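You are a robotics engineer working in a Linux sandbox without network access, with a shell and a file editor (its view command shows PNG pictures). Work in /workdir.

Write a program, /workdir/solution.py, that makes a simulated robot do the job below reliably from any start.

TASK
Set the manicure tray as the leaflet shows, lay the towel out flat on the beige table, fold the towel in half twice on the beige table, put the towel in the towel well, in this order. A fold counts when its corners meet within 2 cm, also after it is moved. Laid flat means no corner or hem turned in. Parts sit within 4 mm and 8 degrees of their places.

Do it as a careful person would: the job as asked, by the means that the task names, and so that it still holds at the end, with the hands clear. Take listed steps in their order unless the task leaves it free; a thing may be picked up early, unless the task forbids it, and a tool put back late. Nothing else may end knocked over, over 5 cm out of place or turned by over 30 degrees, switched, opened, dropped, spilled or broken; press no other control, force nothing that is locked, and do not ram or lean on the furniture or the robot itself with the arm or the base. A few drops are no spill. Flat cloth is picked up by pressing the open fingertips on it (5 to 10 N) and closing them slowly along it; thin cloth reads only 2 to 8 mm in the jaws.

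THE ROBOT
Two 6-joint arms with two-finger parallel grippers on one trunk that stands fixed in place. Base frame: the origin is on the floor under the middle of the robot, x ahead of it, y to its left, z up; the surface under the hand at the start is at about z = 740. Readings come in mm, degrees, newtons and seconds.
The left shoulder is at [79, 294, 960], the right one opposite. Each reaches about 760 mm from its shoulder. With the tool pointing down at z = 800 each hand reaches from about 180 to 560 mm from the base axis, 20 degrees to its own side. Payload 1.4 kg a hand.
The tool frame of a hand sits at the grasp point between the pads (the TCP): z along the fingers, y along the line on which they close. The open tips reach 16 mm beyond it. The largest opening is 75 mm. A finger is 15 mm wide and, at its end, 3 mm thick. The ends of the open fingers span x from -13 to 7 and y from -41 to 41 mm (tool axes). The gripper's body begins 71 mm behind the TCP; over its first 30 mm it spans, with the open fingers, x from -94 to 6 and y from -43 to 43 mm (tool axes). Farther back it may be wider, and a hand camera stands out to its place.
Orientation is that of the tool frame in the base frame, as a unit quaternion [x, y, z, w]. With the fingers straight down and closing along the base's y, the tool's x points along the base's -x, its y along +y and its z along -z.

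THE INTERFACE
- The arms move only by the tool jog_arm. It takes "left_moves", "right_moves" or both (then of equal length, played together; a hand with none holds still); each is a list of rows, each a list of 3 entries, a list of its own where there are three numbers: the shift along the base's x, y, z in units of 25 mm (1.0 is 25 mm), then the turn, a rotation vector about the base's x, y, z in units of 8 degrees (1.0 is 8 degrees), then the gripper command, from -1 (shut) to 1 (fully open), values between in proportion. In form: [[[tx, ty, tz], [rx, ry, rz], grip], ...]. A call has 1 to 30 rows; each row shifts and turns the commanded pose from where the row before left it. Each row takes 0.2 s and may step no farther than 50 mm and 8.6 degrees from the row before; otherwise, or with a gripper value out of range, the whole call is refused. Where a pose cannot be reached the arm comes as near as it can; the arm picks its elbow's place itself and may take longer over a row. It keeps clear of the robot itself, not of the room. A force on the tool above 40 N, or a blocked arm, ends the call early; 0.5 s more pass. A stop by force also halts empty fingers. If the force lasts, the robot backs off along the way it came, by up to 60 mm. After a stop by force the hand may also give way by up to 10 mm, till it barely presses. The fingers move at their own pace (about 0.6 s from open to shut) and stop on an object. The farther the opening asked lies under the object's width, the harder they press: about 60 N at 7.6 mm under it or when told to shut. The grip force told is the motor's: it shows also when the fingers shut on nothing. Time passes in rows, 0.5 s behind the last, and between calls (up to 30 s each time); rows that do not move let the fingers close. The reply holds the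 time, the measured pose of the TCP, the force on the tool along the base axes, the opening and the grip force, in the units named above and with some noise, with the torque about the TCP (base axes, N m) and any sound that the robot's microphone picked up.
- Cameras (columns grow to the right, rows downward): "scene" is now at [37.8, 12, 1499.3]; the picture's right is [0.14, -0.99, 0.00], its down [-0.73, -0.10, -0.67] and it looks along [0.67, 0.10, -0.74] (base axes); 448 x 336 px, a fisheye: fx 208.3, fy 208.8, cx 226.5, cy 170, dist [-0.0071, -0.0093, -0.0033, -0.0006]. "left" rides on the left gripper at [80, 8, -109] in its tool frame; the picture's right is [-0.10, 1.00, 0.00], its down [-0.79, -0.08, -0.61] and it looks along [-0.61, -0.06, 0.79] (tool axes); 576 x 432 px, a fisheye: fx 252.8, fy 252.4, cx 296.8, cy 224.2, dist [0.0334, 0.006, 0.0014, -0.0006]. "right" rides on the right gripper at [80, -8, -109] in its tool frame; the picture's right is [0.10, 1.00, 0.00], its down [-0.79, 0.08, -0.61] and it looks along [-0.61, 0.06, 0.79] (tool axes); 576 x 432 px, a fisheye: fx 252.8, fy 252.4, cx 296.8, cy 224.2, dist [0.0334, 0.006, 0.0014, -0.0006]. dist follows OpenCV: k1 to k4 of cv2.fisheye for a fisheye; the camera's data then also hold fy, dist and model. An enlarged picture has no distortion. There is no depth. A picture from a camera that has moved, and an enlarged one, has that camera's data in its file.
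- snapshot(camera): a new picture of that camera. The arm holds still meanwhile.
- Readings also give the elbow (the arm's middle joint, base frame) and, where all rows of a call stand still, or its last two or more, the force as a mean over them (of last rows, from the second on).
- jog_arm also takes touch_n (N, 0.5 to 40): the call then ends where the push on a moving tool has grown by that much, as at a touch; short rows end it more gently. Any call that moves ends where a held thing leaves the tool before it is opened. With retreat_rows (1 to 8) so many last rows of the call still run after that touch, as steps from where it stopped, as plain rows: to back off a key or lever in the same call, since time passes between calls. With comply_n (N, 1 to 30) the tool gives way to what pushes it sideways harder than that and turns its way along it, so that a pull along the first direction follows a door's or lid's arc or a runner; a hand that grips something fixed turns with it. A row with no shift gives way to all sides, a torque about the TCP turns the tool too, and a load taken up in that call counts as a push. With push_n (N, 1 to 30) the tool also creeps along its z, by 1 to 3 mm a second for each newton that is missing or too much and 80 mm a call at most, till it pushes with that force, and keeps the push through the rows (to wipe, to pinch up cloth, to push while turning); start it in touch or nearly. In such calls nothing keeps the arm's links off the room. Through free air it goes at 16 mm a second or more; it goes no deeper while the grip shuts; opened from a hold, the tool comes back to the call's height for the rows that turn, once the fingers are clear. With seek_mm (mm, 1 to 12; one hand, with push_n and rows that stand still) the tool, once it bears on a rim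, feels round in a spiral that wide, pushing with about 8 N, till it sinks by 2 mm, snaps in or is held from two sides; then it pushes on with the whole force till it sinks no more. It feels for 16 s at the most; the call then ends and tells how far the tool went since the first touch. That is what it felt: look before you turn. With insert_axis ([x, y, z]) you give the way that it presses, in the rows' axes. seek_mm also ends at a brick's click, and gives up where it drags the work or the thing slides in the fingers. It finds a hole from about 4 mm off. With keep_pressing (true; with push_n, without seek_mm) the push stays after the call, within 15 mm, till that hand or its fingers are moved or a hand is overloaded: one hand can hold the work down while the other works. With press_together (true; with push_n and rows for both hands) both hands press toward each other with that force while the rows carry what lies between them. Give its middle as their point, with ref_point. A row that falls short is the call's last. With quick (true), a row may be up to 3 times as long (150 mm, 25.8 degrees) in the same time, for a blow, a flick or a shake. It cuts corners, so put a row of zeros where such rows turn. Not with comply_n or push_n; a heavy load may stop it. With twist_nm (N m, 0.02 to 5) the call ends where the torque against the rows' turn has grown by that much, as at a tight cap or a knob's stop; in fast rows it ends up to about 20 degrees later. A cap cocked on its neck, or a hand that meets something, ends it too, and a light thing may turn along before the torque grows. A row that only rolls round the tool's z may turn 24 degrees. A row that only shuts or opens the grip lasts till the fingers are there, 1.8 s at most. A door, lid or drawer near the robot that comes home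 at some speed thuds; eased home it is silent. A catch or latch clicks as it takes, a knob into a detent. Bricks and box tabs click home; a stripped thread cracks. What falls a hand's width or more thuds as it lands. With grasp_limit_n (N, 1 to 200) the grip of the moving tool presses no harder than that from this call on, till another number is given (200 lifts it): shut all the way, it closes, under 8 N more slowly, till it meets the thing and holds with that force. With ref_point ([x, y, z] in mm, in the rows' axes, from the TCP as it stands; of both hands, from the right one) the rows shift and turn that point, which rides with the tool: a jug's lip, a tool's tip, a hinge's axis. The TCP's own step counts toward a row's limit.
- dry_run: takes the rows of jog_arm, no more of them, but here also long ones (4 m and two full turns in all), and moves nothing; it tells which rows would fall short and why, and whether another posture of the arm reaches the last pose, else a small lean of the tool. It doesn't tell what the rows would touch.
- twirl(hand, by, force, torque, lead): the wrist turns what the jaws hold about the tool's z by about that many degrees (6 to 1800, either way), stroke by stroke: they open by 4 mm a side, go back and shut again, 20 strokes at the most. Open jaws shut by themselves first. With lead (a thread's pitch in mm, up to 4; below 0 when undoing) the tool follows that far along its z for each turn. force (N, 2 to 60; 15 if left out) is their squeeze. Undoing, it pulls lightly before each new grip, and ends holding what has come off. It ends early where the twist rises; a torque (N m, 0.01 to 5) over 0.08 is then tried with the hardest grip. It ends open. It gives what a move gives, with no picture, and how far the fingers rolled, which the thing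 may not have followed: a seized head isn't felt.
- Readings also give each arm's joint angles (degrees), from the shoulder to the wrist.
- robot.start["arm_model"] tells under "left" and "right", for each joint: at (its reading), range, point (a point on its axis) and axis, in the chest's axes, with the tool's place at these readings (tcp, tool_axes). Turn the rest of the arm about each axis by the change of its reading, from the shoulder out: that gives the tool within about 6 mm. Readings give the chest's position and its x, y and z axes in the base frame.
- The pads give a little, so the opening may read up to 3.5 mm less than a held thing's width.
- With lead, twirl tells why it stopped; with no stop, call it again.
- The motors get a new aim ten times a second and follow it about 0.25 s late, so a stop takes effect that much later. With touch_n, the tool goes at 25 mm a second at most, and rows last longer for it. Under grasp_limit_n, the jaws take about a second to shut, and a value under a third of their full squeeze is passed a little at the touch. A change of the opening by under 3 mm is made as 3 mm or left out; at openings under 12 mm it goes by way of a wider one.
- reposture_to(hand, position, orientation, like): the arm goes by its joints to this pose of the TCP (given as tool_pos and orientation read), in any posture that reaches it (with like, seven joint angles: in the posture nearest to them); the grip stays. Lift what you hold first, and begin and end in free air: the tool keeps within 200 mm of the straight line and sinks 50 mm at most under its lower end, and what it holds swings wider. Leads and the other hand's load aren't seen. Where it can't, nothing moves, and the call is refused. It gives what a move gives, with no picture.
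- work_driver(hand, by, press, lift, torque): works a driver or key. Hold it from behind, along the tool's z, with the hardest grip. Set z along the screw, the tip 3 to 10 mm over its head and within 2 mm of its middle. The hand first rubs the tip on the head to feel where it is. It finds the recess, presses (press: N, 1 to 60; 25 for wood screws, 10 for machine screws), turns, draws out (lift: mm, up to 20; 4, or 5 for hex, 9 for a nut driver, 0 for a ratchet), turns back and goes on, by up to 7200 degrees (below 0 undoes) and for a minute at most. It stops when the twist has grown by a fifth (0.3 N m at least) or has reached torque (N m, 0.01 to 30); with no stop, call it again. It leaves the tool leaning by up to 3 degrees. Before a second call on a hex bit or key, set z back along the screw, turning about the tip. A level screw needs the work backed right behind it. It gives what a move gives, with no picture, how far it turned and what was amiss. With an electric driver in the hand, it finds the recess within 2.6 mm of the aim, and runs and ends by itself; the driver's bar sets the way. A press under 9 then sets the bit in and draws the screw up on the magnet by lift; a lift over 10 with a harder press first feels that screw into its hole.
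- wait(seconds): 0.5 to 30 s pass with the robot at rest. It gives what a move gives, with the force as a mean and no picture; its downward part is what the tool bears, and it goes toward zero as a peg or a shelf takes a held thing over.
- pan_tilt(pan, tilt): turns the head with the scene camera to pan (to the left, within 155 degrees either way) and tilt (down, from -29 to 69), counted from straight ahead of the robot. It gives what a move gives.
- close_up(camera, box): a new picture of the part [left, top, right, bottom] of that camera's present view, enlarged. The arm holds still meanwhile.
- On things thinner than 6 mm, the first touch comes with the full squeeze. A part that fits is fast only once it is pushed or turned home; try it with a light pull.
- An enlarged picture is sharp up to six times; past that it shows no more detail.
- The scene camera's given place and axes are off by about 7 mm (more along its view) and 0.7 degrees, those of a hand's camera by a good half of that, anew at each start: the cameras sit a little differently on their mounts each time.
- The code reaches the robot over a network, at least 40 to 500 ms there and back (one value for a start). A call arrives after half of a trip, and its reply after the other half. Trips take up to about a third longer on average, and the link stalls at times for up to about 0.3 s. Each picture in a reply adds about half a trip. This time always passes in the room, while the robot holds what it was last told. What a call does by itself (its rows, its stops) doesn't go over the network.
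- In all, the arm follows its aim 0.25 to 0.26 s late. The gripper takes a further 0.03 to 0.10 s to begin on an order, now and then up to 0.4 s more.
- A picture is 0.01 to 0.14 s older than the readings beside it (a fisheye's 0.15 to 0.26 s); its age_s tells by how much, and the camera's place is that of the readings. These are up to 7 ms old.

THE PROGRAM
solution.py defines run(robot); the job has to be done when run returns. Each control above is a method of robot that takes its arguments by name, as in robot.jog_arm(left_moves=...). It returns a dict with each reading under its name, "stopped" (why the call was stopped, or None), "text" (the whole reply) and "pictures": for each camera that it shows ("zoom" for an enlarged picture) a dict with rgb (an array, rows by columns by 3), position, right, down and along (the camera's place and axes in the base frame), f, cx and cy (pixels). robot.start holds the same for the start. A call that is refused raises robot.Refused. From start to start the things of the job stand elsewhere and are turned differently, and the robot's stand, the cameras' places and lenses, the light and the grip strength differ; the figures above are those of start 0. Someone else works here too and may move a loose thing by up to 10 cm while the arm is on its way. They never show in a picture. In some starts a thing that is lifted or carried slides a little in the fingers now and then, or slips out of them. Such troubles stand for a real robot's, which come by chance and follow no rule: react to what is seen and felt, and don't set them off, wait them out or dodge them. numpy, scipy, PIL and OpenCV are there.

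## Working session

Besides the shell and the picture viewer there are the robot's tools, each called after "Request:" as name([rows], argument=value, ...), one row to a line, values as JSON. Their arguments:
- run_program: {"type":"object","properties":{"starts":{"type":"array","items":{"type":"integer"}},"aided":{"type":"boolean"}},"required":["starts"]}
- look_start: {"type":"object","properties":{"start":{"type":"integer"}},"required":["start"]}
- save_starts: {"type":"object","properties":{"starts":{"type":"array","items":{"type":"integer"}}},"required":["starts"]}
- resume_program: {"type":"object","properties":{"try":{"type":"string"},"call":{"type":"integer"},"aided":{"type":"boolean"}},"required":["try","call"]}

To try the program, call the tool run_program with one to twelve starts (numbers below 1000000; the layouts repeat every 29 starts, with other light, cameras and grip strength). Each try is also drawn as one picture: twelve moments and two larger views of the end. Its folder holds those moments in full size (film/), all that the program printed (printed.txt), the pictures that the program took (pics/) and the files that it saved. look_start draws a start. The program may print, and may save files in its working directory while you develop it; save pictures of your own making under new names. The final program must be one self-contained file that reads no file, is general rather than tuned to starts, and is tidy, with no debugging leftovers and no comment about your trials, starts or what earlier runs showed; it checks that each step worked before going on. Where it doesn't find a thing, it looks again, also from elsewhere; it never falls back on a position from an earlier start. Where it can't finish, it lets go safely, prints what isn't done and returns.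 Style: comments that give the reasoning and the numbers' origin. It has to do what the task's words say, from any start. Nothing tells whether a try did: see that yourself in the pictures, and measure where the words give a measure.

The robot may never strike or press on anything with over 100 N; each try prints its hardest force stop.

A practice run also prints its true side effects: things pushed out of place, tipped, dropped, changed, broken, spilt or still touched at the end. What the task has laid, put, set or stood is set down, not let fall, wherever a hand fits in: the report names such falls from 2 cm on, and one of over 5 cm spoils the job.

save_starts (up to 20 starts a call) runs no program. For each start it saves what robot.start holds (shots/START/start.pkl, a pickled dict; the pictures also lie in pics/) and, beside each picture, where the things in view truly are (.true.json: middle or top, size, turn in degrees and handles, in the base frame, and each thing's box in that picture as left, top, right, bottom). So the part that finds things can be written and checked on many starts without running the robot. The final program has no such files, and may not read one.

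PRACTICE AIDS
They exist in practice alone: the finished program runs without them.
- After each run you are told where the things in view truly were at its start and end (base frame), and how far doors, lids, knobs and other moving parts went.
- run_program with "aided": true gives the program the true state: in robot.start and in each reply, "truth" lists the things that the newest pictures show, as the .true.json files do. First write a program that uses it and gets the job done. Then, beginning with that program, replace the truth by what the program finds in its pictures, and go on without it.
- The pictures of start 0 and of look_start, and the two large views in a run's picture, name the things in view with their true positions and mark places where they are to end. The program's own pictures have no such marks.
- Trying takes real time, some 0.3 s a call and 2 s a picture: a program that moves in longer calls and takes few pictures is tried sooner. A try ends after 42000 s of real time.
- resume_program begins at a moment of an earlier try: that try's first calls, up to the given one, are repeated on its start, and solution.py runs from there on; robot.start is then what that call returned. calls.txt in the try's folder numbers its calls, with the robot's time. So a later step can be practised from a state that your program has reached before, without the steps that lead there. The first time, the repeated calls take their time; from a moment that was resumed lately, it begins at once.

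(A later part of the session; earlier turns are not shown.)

```bash
cd /workdir && cat src/n_towel.py
```

```text
TOWEL_LONG, TOWEL_SHORT = 332.0, 260.0
DEPTH, INSET = 40.0, 15.0                       # a corner is pinned this far behind its hem and from its side
HANG = TOWEL_LONG - DEPTH
TAUT = 4.0                                      # the hands carry a hem this much farther apart than they took it
LEFT_SHOULDER, HEAD, RIGHT_SHOULDER = np.array([[60.0, 300.0], [40.0, 0.0], [60.0, -300.0]])


class Outline:
    """The towel's outline on the table, in mm, with its pointed places."""

    def __init__(self, points):
        self.points = points                    # 1 mm apart, anticlockwise
        self.area = abs(cv2.contourArea(points.astype(np.float32)))
        self.middle = points.mean(0)
        self.heading = 0.0                      # about which way the towel is known to point

    def angles(self, span):
        """The inner angle at each point between the points span mm before and after it."""
        back, on = np.roll(self.points, span, 0) - self.points, np.roll(self.points, -span, 0) - self.points
        return np.degrees(np.arctan2(on[:, 0] * back[:, 1] - on[:, 1] * back[:, 0], (on * back).sum(1))) % 360

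    def tips(self):
        sharp = self.angles(6) + self.angles(10) + self.angles(18)
        least = sharp == ndimage.minimum_filter1d(sharp, 41, mode="wrap")
        return [Tip(self, k) for k in np.nonzero(least & (self.angles(10) < 140))[0]]

    def end(self, way):
        """The tip that lies farthest that way; a sharp one may lie 30 mm short of a blunt one."""
        return max(self.tips() + [Tip(self, (self.points @ way).argmax())], key=lambda tip: tip.xy @ way + 30 * (tip.angle < 110))

    def nearest(self, xy):
        return np.linalg.norm(self.points - xy, axis=1).argmin()

    def edge_hold(self, k):
        """A hold on a straight side, where one layer lies or two."""
        inward = left_of(unit(self.points[(k + 25) % len(self.points)] - self.points[k - 25]))
        return self.points[k] + DEPTH * inward, inward, DEPTH + 14, 1.5, 20

    def stretch(self, first, last):
        """The points from one index on to another."""
        return self.points[np.arange(first, first + (last - first) % len(self.points) + 1) % len(self.points)]

    def bow(self, first, last):
        """How far the outline from one tip on to another strays from the straight line."""
        return np.abs((self.stretch(first.index, last.index) - first.xy) @ left_of(unit(last.xy - first.xy))).max()

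    def rectangle(self):
        """Middle, the axis nearest to the heading, and the sizes along and across it."""
        middle, sizes, turn = cv2.minAreaRect(self.points.astype(np.float32))
        swap = abs(wrap(turn - self.heading, 180)) > 45
        return np.array(middle), rz(self.heading + wrap(turn - self.heading, 90))[:2, 0], np.array(sizes[::-1] if swap else sizes)

    def sides(self):
        """Like rectangle, for a folded towel: the axis is square to the crease at the far side, and the left and
        right sides are as they run in the near half, since the tube at a crease stands 15 mm high and seems to jut out."""
        middle, ahead, (length, width) = self.rectangle()
        u, v = ((self.points - middle) @ np.c_[ahead, left_of(ahead)]).T
        crease = (u > length / 4) & (np.abs(v) < width / 2 - 25)
        ahead = unit(ahead - np.polyfit(v[crease], u[crease], 1)[0] * left_of(ahead))
        u, v = ((self.points - middle) @ np.c_[ahead, left_of(ahead)]).T
        left, right = (np.median(v[(np.abs(u + length / 4 - 8) < length / 4 - 8) & (v * side > 40)]) for side in (1, -1))
        return middle + (left + right) / 2 * left_of(ahead), ahead, np.array([length, left - right])


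class Tip:
    """A pointed place on an outline. It is crisp if two straight hems meet there squarely."""

    def __init__(self, outline, index):
        self.index, self.xy = index, outline.points[index]
        before, after = outline.stretch(index - 45, index - 8), outline.stretch(index + 8, index + 45)
        self.inward = unit(unit(before[20] - self.xy) + unit(after[-21] - self.xy))
        if self.inward @ left_of(after[0] - before[-1]) < 0:
            self.inward = -self.inward
        self.hems = ways = unit(before[:10].mean(0) - before[-10:].mean(0)), unit(after[-10:].mean(0) - after[:10].mean(0))
        self.angle = math.degrees(math.acos(np.clip(ways[0] @ ways[1], -1, 1)))
        blunt = max(abs((self.xy - side.mean(0)) @ left_of(way)) for side, way in zip((before, after), ways))
        self.crisp = bool(abs(self.angle - 90) < 17 and blunt < 5)

    def square_up(self, outline):
        """Takes a curled or blunt tip for a right angle whose second side lies true."""
        side = unit(outline.stretch(self.index + 60, self.index + 80).mean(0) - outline.stretch(self.index + 20, self.index + 40).mean(0))
        self.hems, self.inward, self.crisp = (left_of(side), side), unit(left_of(side) + side), True
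        self.xy = (outline.stretch(self.index - 40, self.index + 40) @ np.transpose(self.hems)).min(0) @ self.hems

    def holds(self):
        """Holds that close across the tip, where it is wider than the open jaws."""
        return [(mm, self.xy + mm * self.inward, left_of(self.inward), 46.0, 0, 90) for mm in (32, 50)]


class Hem:
    """Two corners, in the outline's order, by which the hands can hang the towel up, and the ways to hold each.

    A hold is (inset from the end, place, inward, opening, layers, give). The best ones sweep one layer up from
    the hem of a corner that lies square; the others close on a point near the tip, from any side. Unless the
    corners are opposite ones, the weave runs at 45 degrees to a tip; held otherwise, the towel's side curls in."""

    def __init__(self, first, last, opposite=False):
        self.length = np.linalg.norm(last.xy - first.xy)
        along = (last.xy - first.xy) / self.length
        self.inward, self.ends = left_of(along), []
        for tip, way, (own_way, own_inward) in ((first, along, first.hems[::-1]), (last, -along, last.hems)):
            square = [(mm, tip.xy + DEPTH * own_inward + mm * own_way, own_inward, DEPTH + 14, 1, 30) for mm in (INSET, 30, 48)]
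            weave = self.inward if opposite else unit(tip.inward + (way @ along) * left_of(tip.inward))
            self.ends.append(square * int(tip.crisp and own_way @ way > 0.3) + [(0.7 * hold[0], hold[1], weave, *hold[3:]) for hold in tip.holds()])
        # The right hand takes the end that is nearer to it.
        self.sense = 1 if np.linalg.norm(first.xy - RIGHT_SHOULDER) > np.linalg.norm(last.xy - RIGHT_SHOULDER) else -1
        self.ends = self.ends[::-self.sense]
        self.holds = self.across = self.beside = None
        self.skim = 0.0


def begun_hem(outline):
    """The hem that runs to the left from a heap's nearest corner.

    It is followed for 183 mm, well short of its other corner, where the next hem lies
    beneath. As it may be turned under there, two layers are taken."""
    corner = outline.end(np.array([-1.0, 0.0]))
    before = np.linalg.norm(outline.stretch(corner.index + 1, corner.index)[::-1] - corner.xy, axis=1)
    end = Tip(outline, (corner.index - (before > min(183, before.max() - 5)).argmax()) % len(before))
    if not corner.crisp:
        corner.square_up(outline)
    hem = Hem(end, corner)
    hem.ends[int(hem.sense > 0)] = [(TOWEL_SHORT - 1.08 * hem.length, end.xy + 30 * hem.inward, hem.inward, 58.0, 2, 30)]
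    return hem


def hems_from(outline, corner):
    """The hems from a known corner to the crisp tips that point at it, the shortest first."""
    tips = [tip for tip in outline.tips() if tip.crisp and 190 < np.linalg.norm(tip.xy - corner.xy) < TOWEL_LONG + 20
            and max(way @ unit(corner.xy - tip.xy) for way in tip.hems) > 0.8]
    hems = [Hem(tip, corner) if tip.inward @ left_of(corner.xy - tip.xy) > 0 else Hem(corner, tip) for tip in tips]
    return sorted(hems, key=lambda hem: hem.length)


def part_hems(outline):
    """The short hems that face the robot from a crisp corner, the longest first.

    Where one bends off before its other corner, or that is hard to get at, up to 120 mm of it may hang loose."""
    hems, bends = [], outline.angles(15) < 148
    for corner in [tip for tip in outline.tips() if tip.crisp]:
        hems += [hem for hem in hems_from(outline, corner) if hem.length < TOWEL_SHORT - 28]
        for way in (1, -1):
            run = (corner.index + way * np.arange(TOWEL_SHORT + 15, dtype=int)) % len(bends)
            shows = 40 + bends[run[40:]].argmax()
            hem = Hem(*(corner, Tip(outline, run[shows]))[::way])
            spans = [mm for mm in (shows - 15, shows - 45, shows - 75) if 140 <= mm <= TOWEL_SHORT - INSET]
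            hem.ends[int(hem.sense != way)] = [(TOWEL_SHORT - mm, outline.points[run[mm]] + DEPTH * hem.inward, hem.inward, DEPTH + 14, 1, 30)
                                               for mm in spans]
            hems += [hem] * bool(spans)
    return sorted((hem for hem in hems if hem.inward[0] > 0.7), key=lambda hem: -hem.length)


def whole_hems(outline):
    """The short hems that show from corner to corner, the nearest first. A wavy one is up to 28 mm shorter."""
    tips = [tip for tip in outline.tips() if tip.crisp]
    hems = [Hem(a, b) for a in tips for b in tips if -28 < np.linalg.norm(a.xy - b.xy) - TOWEL_SHORT < 22
            and outline.bow(a, b) < 22 and a.hems[1] @ unit(b.xy - a.xy) > 0.85 and b.hems[0] @ unit(a.xy - b.xy) > 0.85]
    return sorted(hems, key=lambda hem: -hem.inward[0])


class Site:
    """A place for the flat towel: its near right corner, and the ways along and across it."""

    def __init__(self, origin, ahead):
        self.origin, self.ahead, self.left = np.array(origin), np.array(ahead), left_of(ahead)

    def at(self, along, across):
        return self.origin + along * self.ahead + across * self.left

    def reach(self, radius):
        """How far along the right hem the right hand gets, within this radius of its shoulder."""
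        d = self.at(0, INSET) - RIGHT_SHOULDER
        return math.sqrt(max(radius ** 2 - (d @ self.left) ** 2, 0.0)) - d @ self.ahead


def sites(rig, length):
    """Sites between the tray and the wall with their costs, the best first.

    They are turned so that the right hand reaches along all of one: it gets 740 mm from its
    shoulder in the air, and 650 mm on the table."""
    x, y, turn = combinations(np.arange(230, 365, 10.0), np.arange(0, 340, 8.0), np.arange(-20, 11, 5.0))
    axes, origin = rz(turn), np.c_[x, y, np.full(len(x), CLOTH_Z)]

    def place(along, across):
        return origin + along * axes[..., 0] + across * axes[..., 1]

    border = np.array([place(u, 0) for u in range(0, length + 1, 30)] + [place(u, v) for u in (0, length) for v in range(0, 261, 52)])
    things = np.min([solid.distance(border) for name, solid in rig.room.solids.items() if name != "wall"], (0, 1))
    front, wall = border[..., 0].min(0) - rig.front, rig.side - border[..., 1].max(0)
    short = [(740 - np.linalg.norm(place(length, INSET)[:, :2] - RIGHT_SHOULDER, axis=1), 1.0), (things - 30, 0.4), (front - 28, 0.5),
             (630 - np.linalg.norm(place(DEPTH, INSET)[:, :2] - RIGHT_SHOULDER, axis=1), 2.0), (wall - 50, np.where(x < rig.front + 215, 1.0, 0.3)),
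             (things - 10, 20.0), (front - 12, 5.0), (wall - 10, 5.0), (x - 245, 0.3), (-turn, 0.5 * (length > TOWEL_LONG))]
    cost = 0.3 * np.abs(turn) + 0.05 * x + 0.01 * y - sum(weight * np.minimum(room, 0) for room, weight in short)
    return [(cost[k], Site(origin[k, :2], axes[k, :2, 0])) for k in np.argsort(cost)[:200]]


class Towel:
    def __init__(self, rig):
        self.rig, self.hands = rig, ClothHands(rig)
        self.left, self.right = rig.arms["left"], rig.arms["right"]
        self.site = self.patch = self.plan = None

    def choose_site(self):
        """A site at which both hands can take the near corners, even if these land 15 mm off."""
        best = np.inf, None
        for cost, site in sites(self.rig, 360):
            for arm, across in ((self.right, INSET), (self.left, TOWEL_SHORT - INSET)):
                for along, off in ((DEPTH - 15, -8), (DEPTH + 15, 15)):
                    ways = cost < best[0] and self.hands.pinches(arm, site.at(along, across + off), site.ahead, DEPTH + 14, 1, 30)
                    cost += 0.1 * ways[0].cost if ways else 40
            best = min(best, (cost, site), key=lambda choice: choice[0])
        return best[1]

    @staticmethod
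    def purple(rgb, table):
        c = log_colour(rgb) - table
        return np.minimum(c[..., 2] - c[..., 1], 3 * (c[..., 0] - c[..., 1]) + 0.3)

    def look(self):
        self.rig.rest_both()
        return self.rig.look_round(self.see)

    def rough_plan(self):
        return Plan(self.rig.overview(), (100, -700), (950, 640), CLOTH_Z, 4.0)

    def see(self):
        rig, plan = self.rig, self.rough_plan()
        self.patch = self.purple(plan.rgb, rig.table_colour()) > 0.25
        rough = self.outline(plan, rig.table_colour()).points
        low, high = rough.min(0) - 25, rough.max(0) + 25
        view = rig.close_view(np.array([[x, y, CLOTH_Z] for x in (low[0], high[0]) for y in (low[1], high[1])]), 0)
        self.plan = Plan(view, low, high, CLOTH_Z - 1, 0.7)
        return self.outline(self.plan, rig.table_colour())

    def still_there(self):
        """Raises if over 15 square cm of purple now show more than 16 mm from where it was seen."""
        now = self.purple(self.rough_plan().rgb, self.rig.table_colour()) > 0.4
        if (ndimage.binary_opening(now, iterations=2) & ~ndimage.binary_dilation(self.patch, iterations=4)).sum() > 95:
            raise Trouble("the towel has been moved")

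    def outline(self, plan, table):
        """The outline of the largest purple patch, drawn half way between its colour and the table's."""
        score = cv2.GaussianBlur(self.purple(plan.rgb, table) * plan.seen, (0, 0), 0.8)
        level = 0.5 * np.median(score[score > 0.3]) if (score > 0.3).any() else 1.0
        rings = cv2.findContours((score > level).astype(np.uint8), cv2.RETR_EXTERNAL, cv2.CHAIN_APPROX_NONE)[0]
        ring = max(rings, key=cv2.contourArea, default=None)
        if ring is None or cv2.contourArea(ring) * plan.mm ** 2 < 2000:
            raise Trouble("the towel is not in view")
        ring = ring[:, 0] if cv2.contourArea(ring, oriented=True) > 0 else ring[::-1, 0]
        ring = ndimage.gaussian_filter1d(plan.to_mm(ring), 1.2, axis=0, mode="wrap")
        along = np.r_[0, np.cumsum(np.linalg.norm(np.diff(np.vstack([ring, ring[:1]]), axis=0), axis=1))]
        return Outline(np.array([np.interp(np.arange(0, along[-1]), along[:-1], c, period=along[-1]) for c in ring.T]).T)

    def set_back(self, outline, corner, along, outward):
        """How far the top layer's edge lies behind the outermost one, beside a corner of the folded towel.

        Its shadow ends in the innermost rise of light; with none in sight, the edges are flush."""
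        u, v = ((outline.points - corner) @ np.c_[along, outward]).T
< truncated lines 261-268 >
...(corner - HEAD) @ outward / 750 - 1.7

    def is_flat(self, outline):
        sizes = np.sort(outline.rectangle()[2])
        return (sum(tip.crisp for tip in outline.tips()) == 4 and outline.area > 0.92 * sizes.prod()
                and outline.area > 0.955 * TOWEL_LONG * TOWEL_SHORT and outline.points[:, 0].min() > self.rig.front + 5)

    def plan_hem(self, hem, site=None):
        """Picks a hold for each hand such that both fit at once; tells whether there is such a pair."""
        site, hands = site or self.site, self.hands
        goals = [(site.at(DEPTH + 15, across), hem.sense * site.ahead) for across in (INSET, TOWEL_SHORT - INSET)]
        best = np.inf
        for right_inset, *right in hem.ends[0]:
            # The best pinch at each pitch: the steeper ones leave the left hand more room.
            for pinch in list({way.pitch: way for way in hands.pinches(self.right, *right, goals[0], (), hem.skim)[::-1]}.values())[::-1]:
                joints = [self.right.inverse(*pose) for pose in (pinch.hover(), pinch.pose(10.0))]
                centres, radii = arm_shapes(self.right, joints, pinch.opening)
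                shapes = [(centres[:, k], radii + 3) for k in (0, 1)]
                for left_inset, *left in hem.ends[1]:
                    # Each mm of cloth that hangs beyond a hand counts like one of crowding.
                    cost = pinch.cost + 2 * (right_inset + left_inset) + 60 * ((not right[3]) + (not left[3]))
                    ways = hands.pinches(self.left, *left, goals[1], shapes, hem.skim) if cost + 8 < best else []
                    if ways and cost + ways[0].cost < best:
                        best, hem.beside = cost + ways[0].cost, shapes
                        hem.holds = {self.right: (*right, goals[0]), self.left: (*left, goals[1])}
                        hem.across = {self.right: right_inset, self.left: TOWEL_SHORT + TAUT - left_inset}
        return best < np.inf

    def take_hem(self, hem):
        self.hands.take(self.left, *hem.holds[self.left], hem.beside, self.still_there, hem.skim)
        self.hands.take(self.right, *hem.holds[self.right], check=self.still_there, skim=hem.skim)
        self.hands.carry({arm: [self.hands.holding(arm) + 60 * UP] for arm in hem.holds}, 22)

    def carry_hem(self, hem, way, step, level=0, still=2, site=None):
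        """Both hands take the held hem through points given as (along the site, height)."""
        site = site or self.site
        ways = {arm: np.array([at(site.at(along, hem.across[arm]), TABLE_Z + height)
                               for along, height in way]) for arm in (self.right, self.left)}
        # High up, the left hand has to pass the window sill.
        high = (ways[self.left][:, 2] > 900) & (ways[self.left][:, 0] < self.rig.front + 290)
        ways[self.left][high, 1] = np.minimum(ways[self.left][high, 1], self.rig.side - 66)
        self.hands.carry(ways, step, {arm: hem.sense * site.ahead for arm in ways}, level, still)

    def lay_down(self, hem, hang, overrun=110.0):
        """Lays what hangs from both hands toward the robot, dragging it a little to smooth it.

        If the right hand cannot begin far enough out, they end up to overrun mm nearer, or a pleat would stay."""
        far = min(hang + 95, self.site.reach(738))
        end = DEPTH + 2 - np.clip(hang + 63 - far, 0, overrun)
        self.carry_hem(hem, [(far / 2, HANG + 55), (far, hang + 40)], 24, still=4)
        self.carry_hem(hem, [(far - 5, hang + 10), (far - 150, hang - 55), (end + 58, 70), (end, DROP)], 16, 1)
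        self.hands.settle()
        self.hands.let_go({self.right: -self.site.ahead, self.left: -self.site.ahead})

    def lay_flat(self, hem):
        self.take_hem(hem)
        self.lay_down(hem, HANG)

    def lay_across(self, hem):
        """Hangs the towel from any two corners and lays it down: then a hem runs ahead from the right one."""
        self.take_hem(hem)
        span = np.linalg.norm(self.hands.holding(self.left) - self.hands.holding(self.right))
        hem.across = {self.right: 25.0, self.left: min(35 + span, max(self.rig.side - 60 - self.site.origin[1], 245))}
        self.lay_down(hem, 265.0, 0.0)

    def turn_over(self, hem):
        """Hangs the towel from a short hem and lays it away from the robot: the free hem comes to lie near.

        The way falls slowly at first, so that the free hem trails and is not overrun."""
        self.take_hem(hem)
        self.carry_hem(hem, [(40, HANG + 60), (-20, HANG + 60)], 24, still=4)
        far, end = min(HANG + 20, self.site.reach(730)), min(HANG + 20, self.site.reach(675))
        self.carry_hem(hem, [(-10, HANG + 25), (180, HANG - 50), (far, max(60, HANG + 60 - far)), (end, 16)], 16, 1)
        self.hands.let_go({self.right: self.site.ahead, self.left: self.site.ahead}, 40.0)

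    def pull(self, hold, way, turn):
        """The left hand drags the towel along the table by one hold, and turns with it."""
        arm, inward = self.left, rz(turn)[:2, :2] @ hold[1]
        self.hands.take(arm, *hold, check=self.still_there)
        start = self.hands.holding(arm)[:2]
        self.hands.carry({arm: [at(start + 15 * unit(way), TABLE_Z + 22), at(start + way, TABLE_Z + DROP)]}, 14, {arm: inward}, 1)
        self.hands.let_go({arm: -inward * (hold[3] > 0)})

    def crowding(self, points, room, front):
        """By how many mm these points (any number of sets) lack so much room to things, and to the table's front."""
        rig, raised = self.rig, np.concatenate([points, np.full_like(points[..., :1], CLOTH_Z)], -1)
        things = np.min([solid.distance(raised) for solid in rig.room.solids.values()], 0)
        return np.maximum(np.maximum(room - things, rig.front + front - points[..., 0]), 0).max(-1)

    def out_of_reach(self, ends):
        """Roughly by how many mm two hands fail to get at these pairs of points."""
        ends = np.stack([ends, ends[..., ::-1, :]])
        right, left = ends[..., 0, :], ends[..., 1, :]
        lacks = [np.linalg.norm(right - RIGHT_SHOULDER, axis=-1) - 590, np.linalg.norm(left - LEFT_SHOULDER, axis=-1) - 560,
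                 255 - np.linalg.norm(left - LEFT_SHOULDER, axis=-1), 285 - ends[..., 0].min(-1),
                 2 * (np.abs(wrap(direction(left - right) - 65)) - 45)]
        return (np.maximum(lacks, 0).sum(0) + 2.5 * self.crowding(ends, 60, 55)).min(0)

    def plan_shift(self, outline, hem):
        """The pull that brings the hem best within reach of both hands, or None.

        The towel slides as one sheet, and the point that trails is its centre of percussion."""
        ends = np.array([end[0][1] for end in hem.ends])
        gyration = np.mean(np.sum((outline.points - outline.middle) ** 2, 1)) / 2
        holds = [hold[1:] for end in hem.ends for hold in end[:2]]
        holds += [outline.edge_hold(k) for k in np.nonzero(outline.angles(45) > 160)[0][::35]]
        holds = [(hold, outline.middle - r * gyration / (r @ r)) for hold in holds for r in [hold[0] - outline.middle]]
        askew, length = combinations(np.arange(-60, 61, 10.0), np.arange(30, 201, 15.0))
        best = self.out_of_reach(ends) + 2 * self.crowding(outline.points[::20], 15, 15) - 5, None
        for hold, trailing in holds:
            lever = hold[0] - trailing
            ways = length[:, None] * (rz(askew)[:, :2, :2] @ unit(lever))
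            turns = askew - 2 * np.degrees(np.arctan(np.tan(np.radians(askew / 2)) * np.exp(-length / np.linalg.norm(lever))))
            moved = (hold[0] + ways)[:, None] + (np.vstack([ends, hold[0], outline.points[::20]]) - hold[0]) @ rz(-turns)[:, :2, :2]
            cost = (self.out_of_reach(moved[:, :2]) + self.crowding(moved[:, 2:3], 60, 45) + 2 * self.crowding(moved[:, 3:], 15, 15)
                    + np.maximum(np.linalg.norm(moved[:, 2] - LEFT_SHOULDER, axis=1) - 600, 0) + 0.06 * length + 0.1 * np.abs(askew))
            k = cost.argmin()
            ways_in = cost[k] < best[0] and self.hands.pinches(self.left, *hold)
            if ways_in and cost[k] + 0.1 * ways_in[0].cost < best[0]:
                best = cost[k] + 0.1 * ways_in[0].cost, (hold, ways[k], turns[k])
        return best[1]

    def shift(self, *pull):
        self.pull(*pull)

    def plan_smooth(self, outline):
        """A pull by one short hem: away from the robot if the towel lies near, else back to the site."""
        middle, ahead, (length, _) = outline.rectangle()
        short = self.site.at(length / 2 + 35, TOWEL_SHORT / 2) - middle
        way = short if short @ ahead < -45 else ahead * np.clip(2 * (TOWEL_LONG - length) + 60, 70, 115)
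        return outline.edge_hold(outline.nearest(middle + ahead * np.sign(way @ ahead) * length / 2)), way, 0.0

    def smooth(self, *pull):
        """Drags a towel that is nearly flat: pleats, waves and rolled hems behind the hand run out."""
        self.pull(*pull)

    def draw_out(self, hold, skim=0.0):
        """Hangs the towel from one point and lays it toward the robot. What hung lowest, and now trails, is a corner.

        The hanging cone is stiff and slants by up to 170 mm the way it lay, so the hand turns it to point ahead."""
        arm, site = self.left, self.site
        far, turned = site.at(min(400, 690 - site.origin[0]), 150), {arm: site.left}
        self.hands.take(arm, *hold, (site.at(200, 100), site.left), check=self.still_there, skim=skim)
        start = self.hands.holding(arm)
        # From the tray it goes sideways first, so that it does not sweep over the parts.
        way = [at(site.at(100, 150), TABLE_Z + 420)] * self.hands.on_tray + [at(far, TABLE_Z + 420)]
        self.hands.carry({arm: [start + 60 * UP, at(0.7 * start + 0.3 * way[0], TABLE_Z + 340)] + way}, 26, turned, still=4)
        way = [at(far - 90 * site.ahead, TABLE_Z + 290), at(site.at(105, 65), TABLE_Z + 80), at(site.at(55, 50), TABLE_Z + 22)]
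        self.hands.carry({arm: way}, 20, turned)
        self.hands.let_go({arm: -site.ahead}, 40.0, 12.0)

    def draw_corner(self, hold, skim=0.0):
        """The same by a corner, so that the opposite corner trails."""
        self.draw_out(hold, skim)

    def next_step(self, outline, done, folded):
        """What the towel's outline allows next, and with what; done are the steps so far, None for a failed one.

        A pinch on a heap takes all the layers under it, so only tips are pinched, and each step bares those for the
        next: any tip, a corner, two opposite corners, the corners of a long hem, of a short one, and of the other short one."""
        last, ahead = done[-1] if done else None, self.site.ahead
        hung = [step for step in done if step not in (None, self.shift, self.smooth)]
        if (hung[-1:] == [self.lay_flat] and self.lay_flat in done[-2:] and not self.is_flat(outline)
                and outline.area > max(0.6 * TOWEL_LONG * TOWEL_SHORT, 0.8 * outline.rectangle()[2].prod())):
            pull = self.plan_smooth(outline)
            if last != self.smooth or pull[1] @ ahead < 0:
                return self.smooth, pull
        hems = whole_hems(outline) * (done[-2:] != [None] * 2 and not folded)
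        for hem in hems:
            if self.plan_hem(hem):
                if hem.sense > 0 and all(hold[3] for hold in hem.holds.values()) and (hung[-2:] != [self.lay_flat] * 2 or self.is_flat(outline)):
                    return self.lay_flat, (hem,)
                if done[-3:] != [self.turn_over] * 3:
                    return self.turn_over, (hem,)
        # Only after these steps, and in the heap as it is found, is the near hem known to be a short one.
        if (hung[-1:] in ([], [self.turn_over], [self.lay_flat]) and hung[-3:] != [self.turn_over] * 3 and done[-2:] != [None] * 2
                and outline.area > 0.5 * TOWEL_LONG * TOWEL_SHORT):
            for hem in part_hems(outline):
                if self.plan_hem(hem):
                    return self.turn_over, (hem,)
        pull = hems and outline.area > 0.5 * TOWEL_LONG * TOWEL_SHORT and done[-3:] != [self.shift] * 3 and self.plan_shift(outline, hems[0])
        if pull:
            return self.shift, pull
        if not folded and len(done) < 3 and set(done) <= {None, self.shift}:
            hem = begun_hem(outline)
            if self.plan_hem(hem):
                return self.turn_over, (hem,)
            # The corner is out of the right hand's reach, or lies on the tray: it trails when the hem is drawn away.
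            corner, hold, goal = hem.ends[0][-1][1], hem.ends[1][0][1:], self.site.at(130, 225)
            if self.hands.pinches(self.left, *hold):
                return self.shift, (hold, goal - hold[0], wrap(direction(goal - corner) - direction(hold[0] - corner)))
        if last in (self.draw_corner, self.lay_across) and done[-3:] != [self.lay_across] * 3:
            corner = outline.end(-ahead - 0.7 * self.site.left)
            hems = hems_from(outline, corner)
            for hem in hems + [Hem(corner, outline.end(ahead), last == self.draw_corner)]:
                if hem.length > 190 and self.plan_hem(hem):
                    # Bowed, a long hem still spans 285 mm.
                    return self.turn_over if hem in hems and hem.length < 274 else self.lay_across, (hem,)
        tips = sorted(outline.tips(), key=lambda tip: -np.linalg.norm(tip.xy - outline.middle))
        corners = [outline.end(ahead)] * (last in (self.draw_out, self.draw_corner)) + [tip for tip in tips if tip.crisp] * (not folded)
        choices = [(step, hold) for step, some in ((self.draw_corner, corners), (self.draw_out, tips)) for tip in some
                   for hold in [hold[1:] for hold in tip.holds() if self.hands.pinches(self.left, *hold[1:])][:1]]
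        choices.append((self.draw_out, (outline.middle, self.site.left, 60.0, 0, 90)))
        # After each failed step the next hold is tried.
        failed = len(done) - max((k + 1 for k, step in enumerate(done) if step), default=0)
        step, hold = choices[failed % len(choices)]
        return step, (hold,)

    def put_down(self):
        """After a mishap: lowers what is still held on to the table, and lets go."""
        for arm in list(self.hands.held):
            if arm.opening < EMPTY:
                self.hands.let_go({arm: np.zeros(2)}, 40.0)
        held = list(self.hands.held)
        if held and max(self.hands.holding(arm)[2] for arm in held) > TABLE_Z + 80:
            if len(held) == 2:
                self.hands.let_go({held.pop(held.index(self.right)): np.zeros(2)}, 40.0)
            arm, end = held[0], self.site.at(60, 90 if held[0] is self.left else 30)
            self.rig.go_rest("right" if arm is self.left else "left")
            height = self.hands.holding(arm)[2] - TABLE_Z
            far = end + self.site.ahead * min(height, 200)
            self.hands.carry({arm: [at(far, TABLE_Z + max(height, 60)), at(end, TABLE_Z + 20)]}, 20)
        if held:
            self.hands.let_go({arm: np.zeros(2) for arm in held}, 40.0)
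```

```bash
cd /workdir && cat src/e_arm.py src/z_main.py; cat fin.sh b.sh bf.sh r.sh sm.sh; cat /tmp/ed.py
```

```text
class Trouble(Exception):
    """A step did not work; the caller looks again and retries, or gives up."""


class NoWay(Trouble):
    """A move was not begun, because no clear way for it was found."""


def between(a, b, t):
    """The pose a fraction t of the way from pose a to pose b."""
    return a[0] + (b[0] - a[0]) * t, rot(rotvec(b[1] @ a[1].T) * t) @ a[1]


def pose_gap(a, b):
    cos = (np.sum(a[1] * b[1]) - 1) / 2
    return np.linalg.norm(b[0] - a[0]), math.degrees(math.acos(max(-1.0, min(1.0, cos))))


def line(poses, step, turn=6.0):
    """Poses along straight lines through the given ones, one for each row of 0.2 s."""
    out = []
    for a, b in zip(poses[:-1], poses[1:]):
        mm, deg = pose_gap(a, b)
        n = int(max(mm / step, deg / turn)) + 1
        out += [between(a, b, (i + 1) / n) for i in range(n)]
    return out


def grip_for(opening):
    return float(np.clip(opening / 37.5 - 1, -1, 1))


def friction(q):
    """Degrees by which each joint trails its command either way, and by which it sags; read off the arm.

    At the shoulder and at the wrist's pitch both grow with the lever (in m) of the weight beyond."""
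    r = np.radians(q)
    hand = -0.125 * math.sin(r[1] + r[2] + r[3])
    whole = 0.264 * math.sin(r[1]) + 0.252 * math.cos(r[1] + r[2] - 0.24) + hand
    return (np.array([0.35, max(0.1 + 3.35 * whole, 0.6), 1.05, 0.78 + 3.3 * abs(hand), 0.85, 0.85]),
            np.array([0.0, -0.55 * whole, 0.0, -0.1, 0.0, 0.0]))


STIFFNESS = np.array([80.0, 80.0, 80.0, 10.0, 10.0, 10.0])      # each joint gives way like a spring, N m per radian
EMPTY = 1.5                                     # jaws that read less than this hold nothing
TIP = 16.0                                      # the fingertips' reach beyond the TCP
# Corrections of an arm, all found anew from pictures of the tray: six joint zeros, their
# play and their sag (degrees), the shift (mm) and lean (degrees) of the arm's foot, and the
# shift and turn of the camera on its mount. Their usual values, and their spread:
CORRECTION_START = np.r_[np.zeros(6), -0.16, -0.08, -0.03, -0.02, -0.12, -0.08,
                         -0.1, 0.25, 0.35, -0.85, -0.5, 0.0, 0.0, 0.0, 0.0, 0.0, -1.0, np.zeros(6)]
CORRECTION_SPREAD = np.r_[[3.0] * 6, [0.06] * 6, [0.3] * 6, [5.0] * 3, [0.4] * 2, [3.5] * 3, [0.35] * 3]


def corrected_joints(q, lean, fix):
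    """True joint angles from those read: each joint sags in step with the weight's lever on it."""
    r = np.radians(q)
    pitch = r[1] + r[2] + r[3]
    lever = np.array([r[0], math.sin(r[1]), math.cos(r[1] + r[2]), math.sin(pitch), math.sin(r[4]) * math.cos(pitch),
                      math.sin(pitch) * math.sin(r[5]) + math.cos(pitch) * math.cos(r[5]) * math.sin(r[4])])
    return q + fix[:6] + fix[6:12] * lean + fix[12:18] * lever


def footing(hand, fix):
    """Turn and shift that take the arm's own frame to the frame of the table."""
    foot, R = np.array([60.0, 300.0 * SIDE[hand], 900.0]), rx(fix[21]) @ ry(fix[22])
    return R, foot + fix[18:21] - R @ foot


def drive(plans, **options):
    """Plays commanded joint angles and grips, {arm: (commands, grips)}, for one arm or both."""
    arms = list(plans)
    todo = [{arm: (forward(arm.hand, plans[arm][0][k]), float(plans[arm][1][k])) for arm in arms}
            for k in range(len(plans[arms[0]][0]))]
    while todo:
        steps, last = [], {arm: (arm.command, arm.grip) for arm in arms}
        for step in todo:
            # A row may be 50 mm and 8.6 degrees long at the most.
            n = int(max(max(mm / 48.0, deg / 8.3) for mm, deg in (pose_gap(last[arm][0], step[arm][0]) for arm in arms))) + 1
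            steps += [{arm: (between(last[arm][0], step[arm][0], (i + 1) / n), step[arm][1]) for arm in arms} for i in range(n)]
            last = step
        count = math.ceil(len(steps) / math.ceil(len(steps) / 30))
        moves = {arm.hand + "_moves": jog_rows(arm.command, [step[arm] for step in steps[:count]]) for arm in arms}
        reply = arms[0].robot.jog_arm(**moves, **options)
        for arm in arms:
            arm.command, arm.grip = steps[count - 1][arm]
            arm.read(reply)
        why = reply.get("stopped") or next((text for name, text in reply.items() if "out of reach" in name), None)
        if why:
            for arm in (arms[0], arms[0].other):
                arm.resume(reply)
            # Cloth that settles in the jaws ends a call just as a thing that falls out does.
            if "left the tool" not in why or min(arm.opening for arm in arms) < EMPTY:
                raise Trouble("the arm stopped: %s" % why)
            count = int(re.search(r"row (\d+)", why).group(1))
        todo = steps[count:]


def allowed(ways):
    """Whether the robot's self-check passes these runs of true joint angles, {arm: joints}."""
    moves = {}
    for arm, joints in ways.items():
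        picks = np.linspace(0, len(joints) - 1, min(len(joints), 30)).round().astype(int)
        moves[arm.hand + "_moves"] = jog_rows(arm.command, [(forward(arm.hand, arm.to_reading(joints[k])), arm.grip) for k in picks])
    try:
        return "would meet" not in arm.robot.dry_run(**moves)["text"]
    except arm.robot.Refused:
        return True


def jog_rows(pose, steps):
    rows = []
    for (p, R), grip in steps:
        rows.append([((p - pose[0]) / 25).tolist(), (np.degrees(rotvec(R @ pose[1].T)) / 8).tolist(), grip])
        pose = p, R
    return rows


class Arm:
    """Moves one arm through true poses, making up for its reading errors and its friction."""

    def __init__(self, robot, hand):
        self.robot, self.hand, self.other = robot, hand, None
        self.set_fix(CORRECTION_START.copy())
        self.grip = 1.0
        self.load = np.zeros((0, 4))            # spheres (tool axes, radius) over what it carries
        self.command = self._read_pose(robot.start)
        self.lead = np.zeros(6)                 # how far the command leads each joint, as a share of its friction
        self.read(robot.start)
        view = View(robot.start["pictures"][hand])
        p, R = self.command
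        self.mount = R.T @ (view.p - p), R.T @ view.R

    def set_fix(self, fix):
        self.fix, self.foot = fix, footing(self.hand, fix)

    def _read_pose(self, reply):
        return (np.array(reply[self.hand + "_tool_pos"], float),
                Rotation.from_quat(reply[self.hand + "_orientation"]).as_matrix())

    def read(self, reply):
        self.reply = {name: value for name, value in reply.items() if name.startswith(self.hand)}
        self.q = inverse(self.hand, *self._read_pose(reply))
        self.lag = inverse(self.hand, *self.command) - self.q
        self.trail, self.sag = friction(self.q)
        self.opening = float(reply[self.hand + "_opening"])
        self.force = np.array(reply[self.hand + "_contact_force"], float)

    def resume(self, reply):
        """A stop of either arm leaves both commands unknown; gives the present pose as a new one."""
        self.command, self.lead = self._read_pose(reply), np.zeros(6)
        try:
            reply = self.robot.reposture_to(hand=self.hand, position=self.command[0].tolist(),
                                            orientation=list(reply[self.hand + "_orientation"]),
                                            like=list(reply[self.hand + "_joint angles"]))
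        except self.robot.Refused:
            pass
        self.read(reply)

    @property
    def lean(self):
        """Which way each joint's play is taken up, from -1 to 1."""
        return np.clip((self.lag - self.sag) / (0.5 * self.trail), -1, 1)

    def joints(self):
        return corrected_joints(self.q, self.lean, self.fix)

    def forward(self, q):
        p, axes = forward(self.hand, np.asarray(q))
        return p @ self.foot[0].T + self.foot[1], self.foot[0] @ axes

    def inverse(self, p, axes):
        return inverse(self.hand, (p - self.foot[1]) @ self.foot[0], self.foot[0].T @ axes)

    def pose(self):
        return self.forward(self.joints())

    def heading(self, p):
        return math.degrees(math.atan2(p[1] - 300.0 * SIDE[self.hand], p[0] - 60.0))

    def camera_in_tool(self, fix=None):
        fix = self.fix if fix is None else fix
        return self.mount[0] + fix[23:26], rot(np.radians(fix[26:29])) @ self.mount[1]

    def to_reading(self, q_true, lean=0.0):
        return q_true - (corrected_joints(q_true, lean, self.fix) - q_true)

    def margin(self, q):
        """Degrees left to the nearest joint limit at true joint angles, less for poses out of reach."""
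        return joint_margin(q - self.fix[:6])

    def commands(self, joints, start=None):
        """Commands that lead each joint through true angles by most of its friction lag."""
        out, last = [], self.joints() if start is None else start
        for q in joints:
            moving = np.abs(q - last) > 0.04
            self.lead, last = np.where(moving, 0.85 * np.sign(q - last), self.lead), np.where(moving, q, last)
            trail, sag = friction(q)
            out.append(np.clip(self.to_reading(q, self.lead) + sag + self.lead * trail, JOINT_LOW + [1, 1, 20, 1, 1, 1], JOINT_HIGH - 1))
        return out

    def play(self, joints, opening=None, still=1, **options):
        commands = self.commands(joints)
        commands += commands[-1:] * still
        drive({self: (commands, [self.grip if opening is None else grip_for(opening)] * len(commands))}, **options)

    def solve(self, poses):
        joints = self.inverse(*map(np.array, zip(*poses)))
        if self.margin(joints).min() < -2:
            raise NoWay("a pose on the way is out of reach")
        return list(joints)

    def through(self, poses, step=25.0, turn=6.0, opening=None, still=1, **options):
        """Straight lines from where the tool is through true poses; step is mm a row."""
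        self.play(self.solve(line([self.pose()] + list(poses), step, turn)), opening, still, **options)

    def curve(self, corners, step=35.0, start=None):
        """Joint angles on straight lines in joint space, easing in and out."""
        joints, last = [], self.joints() if start is None else start
        for q in corners:
            mm, deg = pose_gap(forward(self.hand, last), forward(self.hand, q))
            n = int(1.3 * max(mm / step, deg / 7.0, np.abs(q - last).max() / 8.0)) + 1
            joints += [last + (q - last) * (k - 0.08 * math.sin(2 * math.pi * k)) for k in np.arange(1, n + 1) / n]
            last = q
        return joints

    def swing(self, corners, opening=None, step=35.0):
        self.play(self.curve(corners, step), opening)

    def settle(self, p, R, mm=0.8, tries=5):
        """Brings the tool at rest to a true pose in free air, joint by joint."""
        want = self.solve([(p, R)])[0]
        for _ in range(tries):
            far, deg = pose_gap(self.pose(), (p, R))
            if far < mm and deg < 0.6 * mm:
                break
            miss = want - self.joints()
            # A joint that is already pulled the right way needs only the missing
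            # angle; one that has to turn back must cross its dead band first.
            pull = (self.lag - self.sag) / self.trail
            there = np.abs(miss) < np.array([0.05, 0.05, 0.06, 0.12, 0.15, 0.25])
            self.lead = np.where(there, 0.7 * pull, np.where(pull * np.sign(miss) > 0.5, pull, 0.7 * np.sign(miss)))
            drive({self: ([self.q + np.where(there, 0.0, miss) + self.sag + self.lead * self.trail] * 2, [self.grip] * 2)})
        return pose_gap(self.pose(), (p, R))[0]

    def pressing(self, force):
        """How far each joint's command must run ahead to push with this force at the fingertips."""
        q = self.joints()
        p, R = self.forward(q + np.vstack([np.zeros(6), 0.01 * np.eye(6)]))
        tips = p + R[..., 2] * TIP
        torque = (tips[1:] - tips[0]) @ np.asarray(force, float) / math.radians(0.01) / 1000
        return np.degrees(torque / STIFFNESS)

    def jaws(self, opening, rows=2, **options):
        """Sets the opening in mm while the arm holds still."""
        self.grip = grip_for(opening)
        still = [[[0, 0, 0], [0, 0, 0], self.grip]] * rows
        self.read(self.robot.jog_arm(**{self.hand + "_moves": still}, **options))
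        return self.opening

    def _placed(self, pic):
        view = View(pic)
        p, R = self.pose()
        mount_p, mount_R = self.camera_in_tool()
        view.p, view.R = p + R @ mount_p, R @ mount_R
        return view

    def look(self):
        """A picture from the hand's camera, with the camera's corrected place."""
        return self._placed(self.robot.snapshot(camera=self.hand)["pictures"][self.hand])

    def look_closely(self, view, points, border=12):
        """An enlarged picture of the part of a view that holds these points."""
        box = box_around(view, points, border, 96)
        return self._placed(self.robot.close_up(camera=self.hand, box=box)["pictures"]["zoom"])


def box_around(view, points, border, least):
    """A square box inside the picture; least is the side at which enlarging stays sharp."""
    px = view.project(points)
    low, high = px.min(0), px.max(0)
    size = np.array(view.rgb.shape[1::-1], float)
    half = min(max((high - low).max() / 2 + border, least / 2), size.min() / 2 - 1)
    middle = np.clip((low + high) / 2, half, size - half - 1)
    return [int(round(v)) for v in np.r_[middle - half, middle + half]]


def run(robot):
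    rig, undone = Rig(robot), ["setting the tray", "laying the towel flat, folding it and putting it in the well"]
    try:
        rig.calibrate()
        setting = Setting(rig)
        setting.set_all()
        if setting.held:
            raise Trouble("a part cannot be set down anywhere")
        setting.make_room()
        setting.stand_file_up()
        try:
            undone[1:] = [] if Folding(setting).finish() else ["bringing the towel's corners within 2 cm of each other"]
        except Trouble as trouble:
            print("Stopped:", trouble)
        # The work beside the tray may have shaken it, so the parts are looked at once more.
        upright = setting.stand_file_up()
        rig.rest_both()
        setting.check_set()
        undone[:1] = ["standing the %s in its hole" % name for name in ORDER if not setting.is_set(name) or (name == "file" and not upright)]
    except (Trouble, robot.Refused) as trouble:
        print("Stopped:", trouble)
    with contextlib.suppress(Trouble, robot.Refused):
        rig.rest_both()
    print("Not done: %s." % "; ".join(undone) if undone else "Done.")
#!/bin/bash
cd /workdir; cat src/[a-z]_*.py > solution.py; python -m pyflakes solution.py 2>/dev/null; python - <<'P'
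import symtable,builtins,re
s=open('/workdir/solution.py').read(); compile(s,'s','exec')
top=symtable.symtable(s,'s','exec'); names={x.get_name() for x in top.get_symbols() if x.is_assigned() or x.is_imported() or x.is_namespace()}|set(dir(builtins))
def walk(t):
    for x in t.get_symbols():
        if x.is_global() and x.is_referenced() and x.get_name() not in names: print('UNDEFINED',x.get_name(),'in',t.get_name())
    for c in t.get_children(): walk(c)
walk(top)
for n in set(re.findall(r'def (\w+)',s))|set(re.findall(r'^([A-Z_]+)\b',s,re.M)):
    if len(re.findall(r'\b%s\b'%n,s))<2 and not n.startswith('__') and n!='run': print('UNUSED',n)
print(len(s.split('\n')),'lines, longest',max(map(len,s.split('\n'))), 'truth' in s, 'open(' in s)
P
#!/bin/bash
cd /workdir; python - > /tmp/cals.py <<'E'
import glob,pickle,numpy as np
L=lambda x: x.tolist() if isinstance(x,np.ndarray) else [L(y) for y in x] if isinstance(x,(list,tuple)) else x
d={f.split('start')[1].split('/')[0]:L(pickle.load(open(f,'rb'))) for f in sorted(glob.glob('runs/*/cal.pkl'))}
print('CALS=%r'%list(d.values()))
E
cat /tmp/cals.py tools/devcloth.py $1 > /tmp/e.py; python tools/build.py /tmp/e.py $2
#!/bin/bash
# full job with logging
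cd /workdir; (sed 's/^def run(/def main(/' src/z_main.py; cat ${1:-exp30.py}) > /tmp/full.py; ./b.sh /tmp/full.py $2
#!/bin/bash
cd /workdir; date; d=runs/$(ls runs | tail -1); echo $d; cat $d/log.txt; ls $d/s[0-9]*.png >/dev/null 2>&1 && python tools/mont.py v/m.png 4 0.85 $d/s[0-9]*.png
#!/bin/bash
# one-line summaries of a batch
cd /workdir; b=${1:-$(ls runs | tail -1 | cut -c1-3)}; date
for d in $(ls -d runs/${b}_* | sort -t t -k3 -n); do s=${d#*start}; echo "== $s (L$((s%29))): $(grep -E ' call [0-9]+ t [0-9]+ \[\[' $d/log.txt | awk '{printf "%s ", $1}')"
grep -E 'PARTS|^Tray|STOP |EXC|CAP|^Towel|^Stopped|^Done|^Not done|DONE|TROUBLE' $d/log.txt | cut -c1-110 | tr '\n' '|'; echo
python3 - $d <<'P'
import sys,re
L=open(sys.argv[1]+'/log.txt').read().split('\n'); o=[]
for a,b in zip(L,L[1:]):
    if b.startswith('   GAPS'):
        g=sorted(map(float,re.search(r'\[(.*?)\]',b).group(1).split())); o.append('%s %d'%(a.split()[0][:6],g[1] if a.startswith('first') else g[-1]))
print('   gaps',*o)
P
done
def sub(f,a,b,n=1):
    s=open(f).read(); assert a in s,(f,a[:60]); open(f,'w').write(s.replace(a,b) if n==0 else s.replace(a,b,n))
def cut(f,a,b,new):
    s=open(f).read(); i=s.index(a); j=s.index(b,i) if b else len(s); open(f,'w').write(s[:i]+new+s[j:])
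```

```bash
cd /workdir && cat runs/082_start23/log.txt | cut -c1-220 | tail -50; grep -n -i "stop" runs/082_start23/calls.txt | cut -c1-400 | head; cat exp41.py | head -120
```

```text
site [260.  40.] 0 fold 1 [290.  40.] 0 214.0 422.0
None call 17 t 12 [[539, 220, 744], [468, 149, 743], [314, 65, 748], [489, 222, 750]] open 0.3 top 807.0 sides [100 175 235  50] area 274 rect [283. 139.]
 pinch left [466.7 178.3] L 2 op 58.0 cost 13 yaw 26 tilt 0 -> 6.5
 pinch right [360.8  74.1] L 1 op 54.0 cost 34 yaw 58 tilt 38 -> 7.0
turn_over call 49 t 101 [[329, 266, 745], [362, 15, 743], [565, 31, 749], [573, 278, 748]] open 0.8 top 771.0 sides [252 203 247 243] area 692 rect [297. 257.]
 pinch left [375.  255.4] L 1 op 54.0 cost 18 yaw -97 tilt 20 -> 3.6
 pinch right [402.   34.1] L 1 op 54.0 cost 4 yaw -267 tilt 0 -> 6.3
  let ['r miss [1, 0, -3] slant 10 yaw -0', 'l miss [-3, -1, -2] slant 10 yaw -0'] [[302, 55], [302, 289]] [[300, 290, 772], [299, 42, 770], [601, 43, 743], [595, 300, 747]]
lay_flat call 84 t 185 [[262, 290, 745], [265, 38, 743], [601, 42, 744], [595, 299, 747]] open 1.0 top 751.0 sides [252 335 257 333] area 879 rect [342. 261.]
 pinch left [304.9 282.3] L 1 op 54.0 cost 9 yaw -96 tilt 10 -> 4.1
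 pinch right [306.8  54.4] L 1 op 54.0 cost 8 yaw 78 tilt 10 -> 5.8
  let ['r miss [1, -1, -4] slant 0 yaw -0', 'l miss [2, 0, -1] slant 0 yaw -1'] [[371, 28], [353, 257]] [[352, 261, 772], [366, 14, 776], [323, 25, 743], [317, 283, 743]]
first_fold call 123 t 273 [[318, 260, 752], [333, 10, 749], [322, 25, 743], [317, 283, 743]] open 0.53 top 763.0 sides [250  19 258  24] area 459 rect [174. 278.]
   GAPS [251. 235.  23.  19. 274. 258.] [[-1, 235], [11, -15], [0, 0], [-3, 258]] [752 749 743 743]
  judge fold 1 7.9 aim 11.0 False
 pinch left [387.8 243.6] L 2 op 58.0 cost 0 yaw 1 tilt 0 -> 8.2
  let ['l miss [0, -1, 2] slant 1 yaw 0'] [[393, 66]] [[326, 42, 790], [333, 16, 749], [322, 31, 743], [352, 107, 774]]
  DROPPED
second_fold call 143 t 313 [[325, 25, 759], [330, 16, 746], [321, 31, 743], [326, 25, 764]] open 0.27 top 774.0 sides [16 17 22  5] area 246 rect [186. 140.]
   GAPS [10.  7.  1. 17. 10.  8.] [[4, -6], [8, -16], [0, 0], [5, -6]] [759 746 743 764]
  judge fold 2 11.3 aim 7.0 True
  STOP the arm stopped: stopped in row 18 (left hand): the force on the tool passed its limit at 40 N (the readings are from after the stop); the commanded p [('left', [-33.0, 26.0, 53.0, -113.0, -24.0, -52.0], {}), ('ri
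Towel: the arm stopped: stopped in row 18 (left hand): the force on the tool passed its limit at 40 N (the readings are from after the stop); the commanded pose is now the measured one
  let ['l miss [0, -1, 2] slant 1 yaw 0'] [[341, 73]] [[315, 32, 777], [318, 20, 752], [327, 39, 743], [323, 32, 791]]
put_in_well call 161 t 340 [[308, 23, 755], [314, 13, 745], [308, 31, 743], [309, 23, 761]] open 0.27 top 773.0 sides [15 19 19  6] area 243 rect [185. 140.]
   GAPS [12.  8.  1. 19. 11.  8.] [[0, -8], [5, -18], [0, 0], [1, -8]] [755 745 743 761]
  judge fold 2 11.4 aim 7.0 True
  STOP the arm stopped: stopped in row 18 (left hand): the force on the tool passed its limit at 43 N (the readings are from after the stop); the commanded p [('left', [-35.0, 25.0, 56.0, -116.0, -23.0, -50.0], {}), ('ri
Towel: the arm stopped: stopped in row 18 (left hand): the force on the tool passed its limit at 43 N (the readings are from after the stop); the commanded pose is now the measured one
  let ['l miss [0, -1, 2] slant 1 yaw 0'] [[328, 70]] [[302, 30, 774], [302, 20, 756], [315, 38, 744], [308, 34, 797]]
put_in_well call 179 t 367 [[290, 24, 753], [296, 13, 743], [290, 33, 743], [290, 24, 760]] open 0.27 top 773.0 sides [16 20 19  7] area 242 rect [183. 141.]
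   GAPS [13.  9.  0. 21. 13.  9.] [[-6, 11], [0, 0], [-6, 20], [-6, 11]] [753 743 743 760]
  judge fold 2 12.0 aim 7.0 True
  STOP the arm stopped: stopped in row 16 (left hand): the force on the tool passed its limit at 40 N (the readings are from after the stop); the commanded p [('left', [-36.0, 23.0, 57.0, -114.0, -25.0, -51.0], {}), ('ri
Towel: the arm stopped: stopped in row 16 (left hand): the force on the tool passed its limit at 40 N (the readings are from after the stop); the commanded pose is now the measured one
  let ['l miss [0, -1, 2] slant 1 yaw 0'] [[312, 70]] [[283, 29, 766], [285, 19, 752], [291, 40, 743], [284, 31, 772]]
put_in_well call 197 t 394 [[274, 25, 752], [279, 14, 743], [274, 35, 743], [273, 27, 759]] open 0.26 top 772.0 sides [15 21 17  7] area 241 rect [183. 142.]
   GAPS [12. 10.  2. 22. 14.  8.] [[-5, 11], [0, 0], [-6, 21], [-6, 13]] [752 743 743 759]
  judge fold 2 13.3 aim 7.0 True
 pinch left [334.3  67.9] L 4.7 op 73.0 cost 50 yaw -93 tilt 38 -> 12.1
  let ['l miss [-2, 9, -3] slant 6 yaw -5'] [[516, -133]] [[547, -133, 825], [564, -157, 796], [551, -142, 779], [544, -131, 836]]
  DROPPED
put_in_well call 218 t 441 [[562, -188, 759], [575, -185, 750], [555, -189, 749], [560, -187, 766]] open 0.26 top 785.0 sides [16 19 17  7] area 236 rect [142. 177.]
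   GAPS [13.  6.  2. 20. 15.  4.] [[6, 3], [18, 7], [0, 0], [4, 2]] [759 750 749 766]
  judge fold 2 12.1 aim 7.0 True
DONE
def run(robot):
    robot=Counted(robot); rig=load_cal(robot); tell_stops(rig); S=fake_set(rig,robot)
    try:
        S.make_room(); F=Folding(S); T=F.towel; F.follow_tray(); spy(robot,T,False); watch(robot,T); judge(F); true=F.is_true; F.is_true=lambda o: true(o) or True
        print('site',T.site.origin,'%.0f'%direction(T.site.ahead),'fold',F.side,F.site.origin,'%.0f'%direction(F.site.ahead),rig.front,rig.side); capped(T,8)
        F.finish(); print('DONE')
    except (Trouble,SystemError) as e: print('TROUBLE',e)
    except Exception:
        import traceback; print('EXC',traceback.format_exc()[-700:])
```

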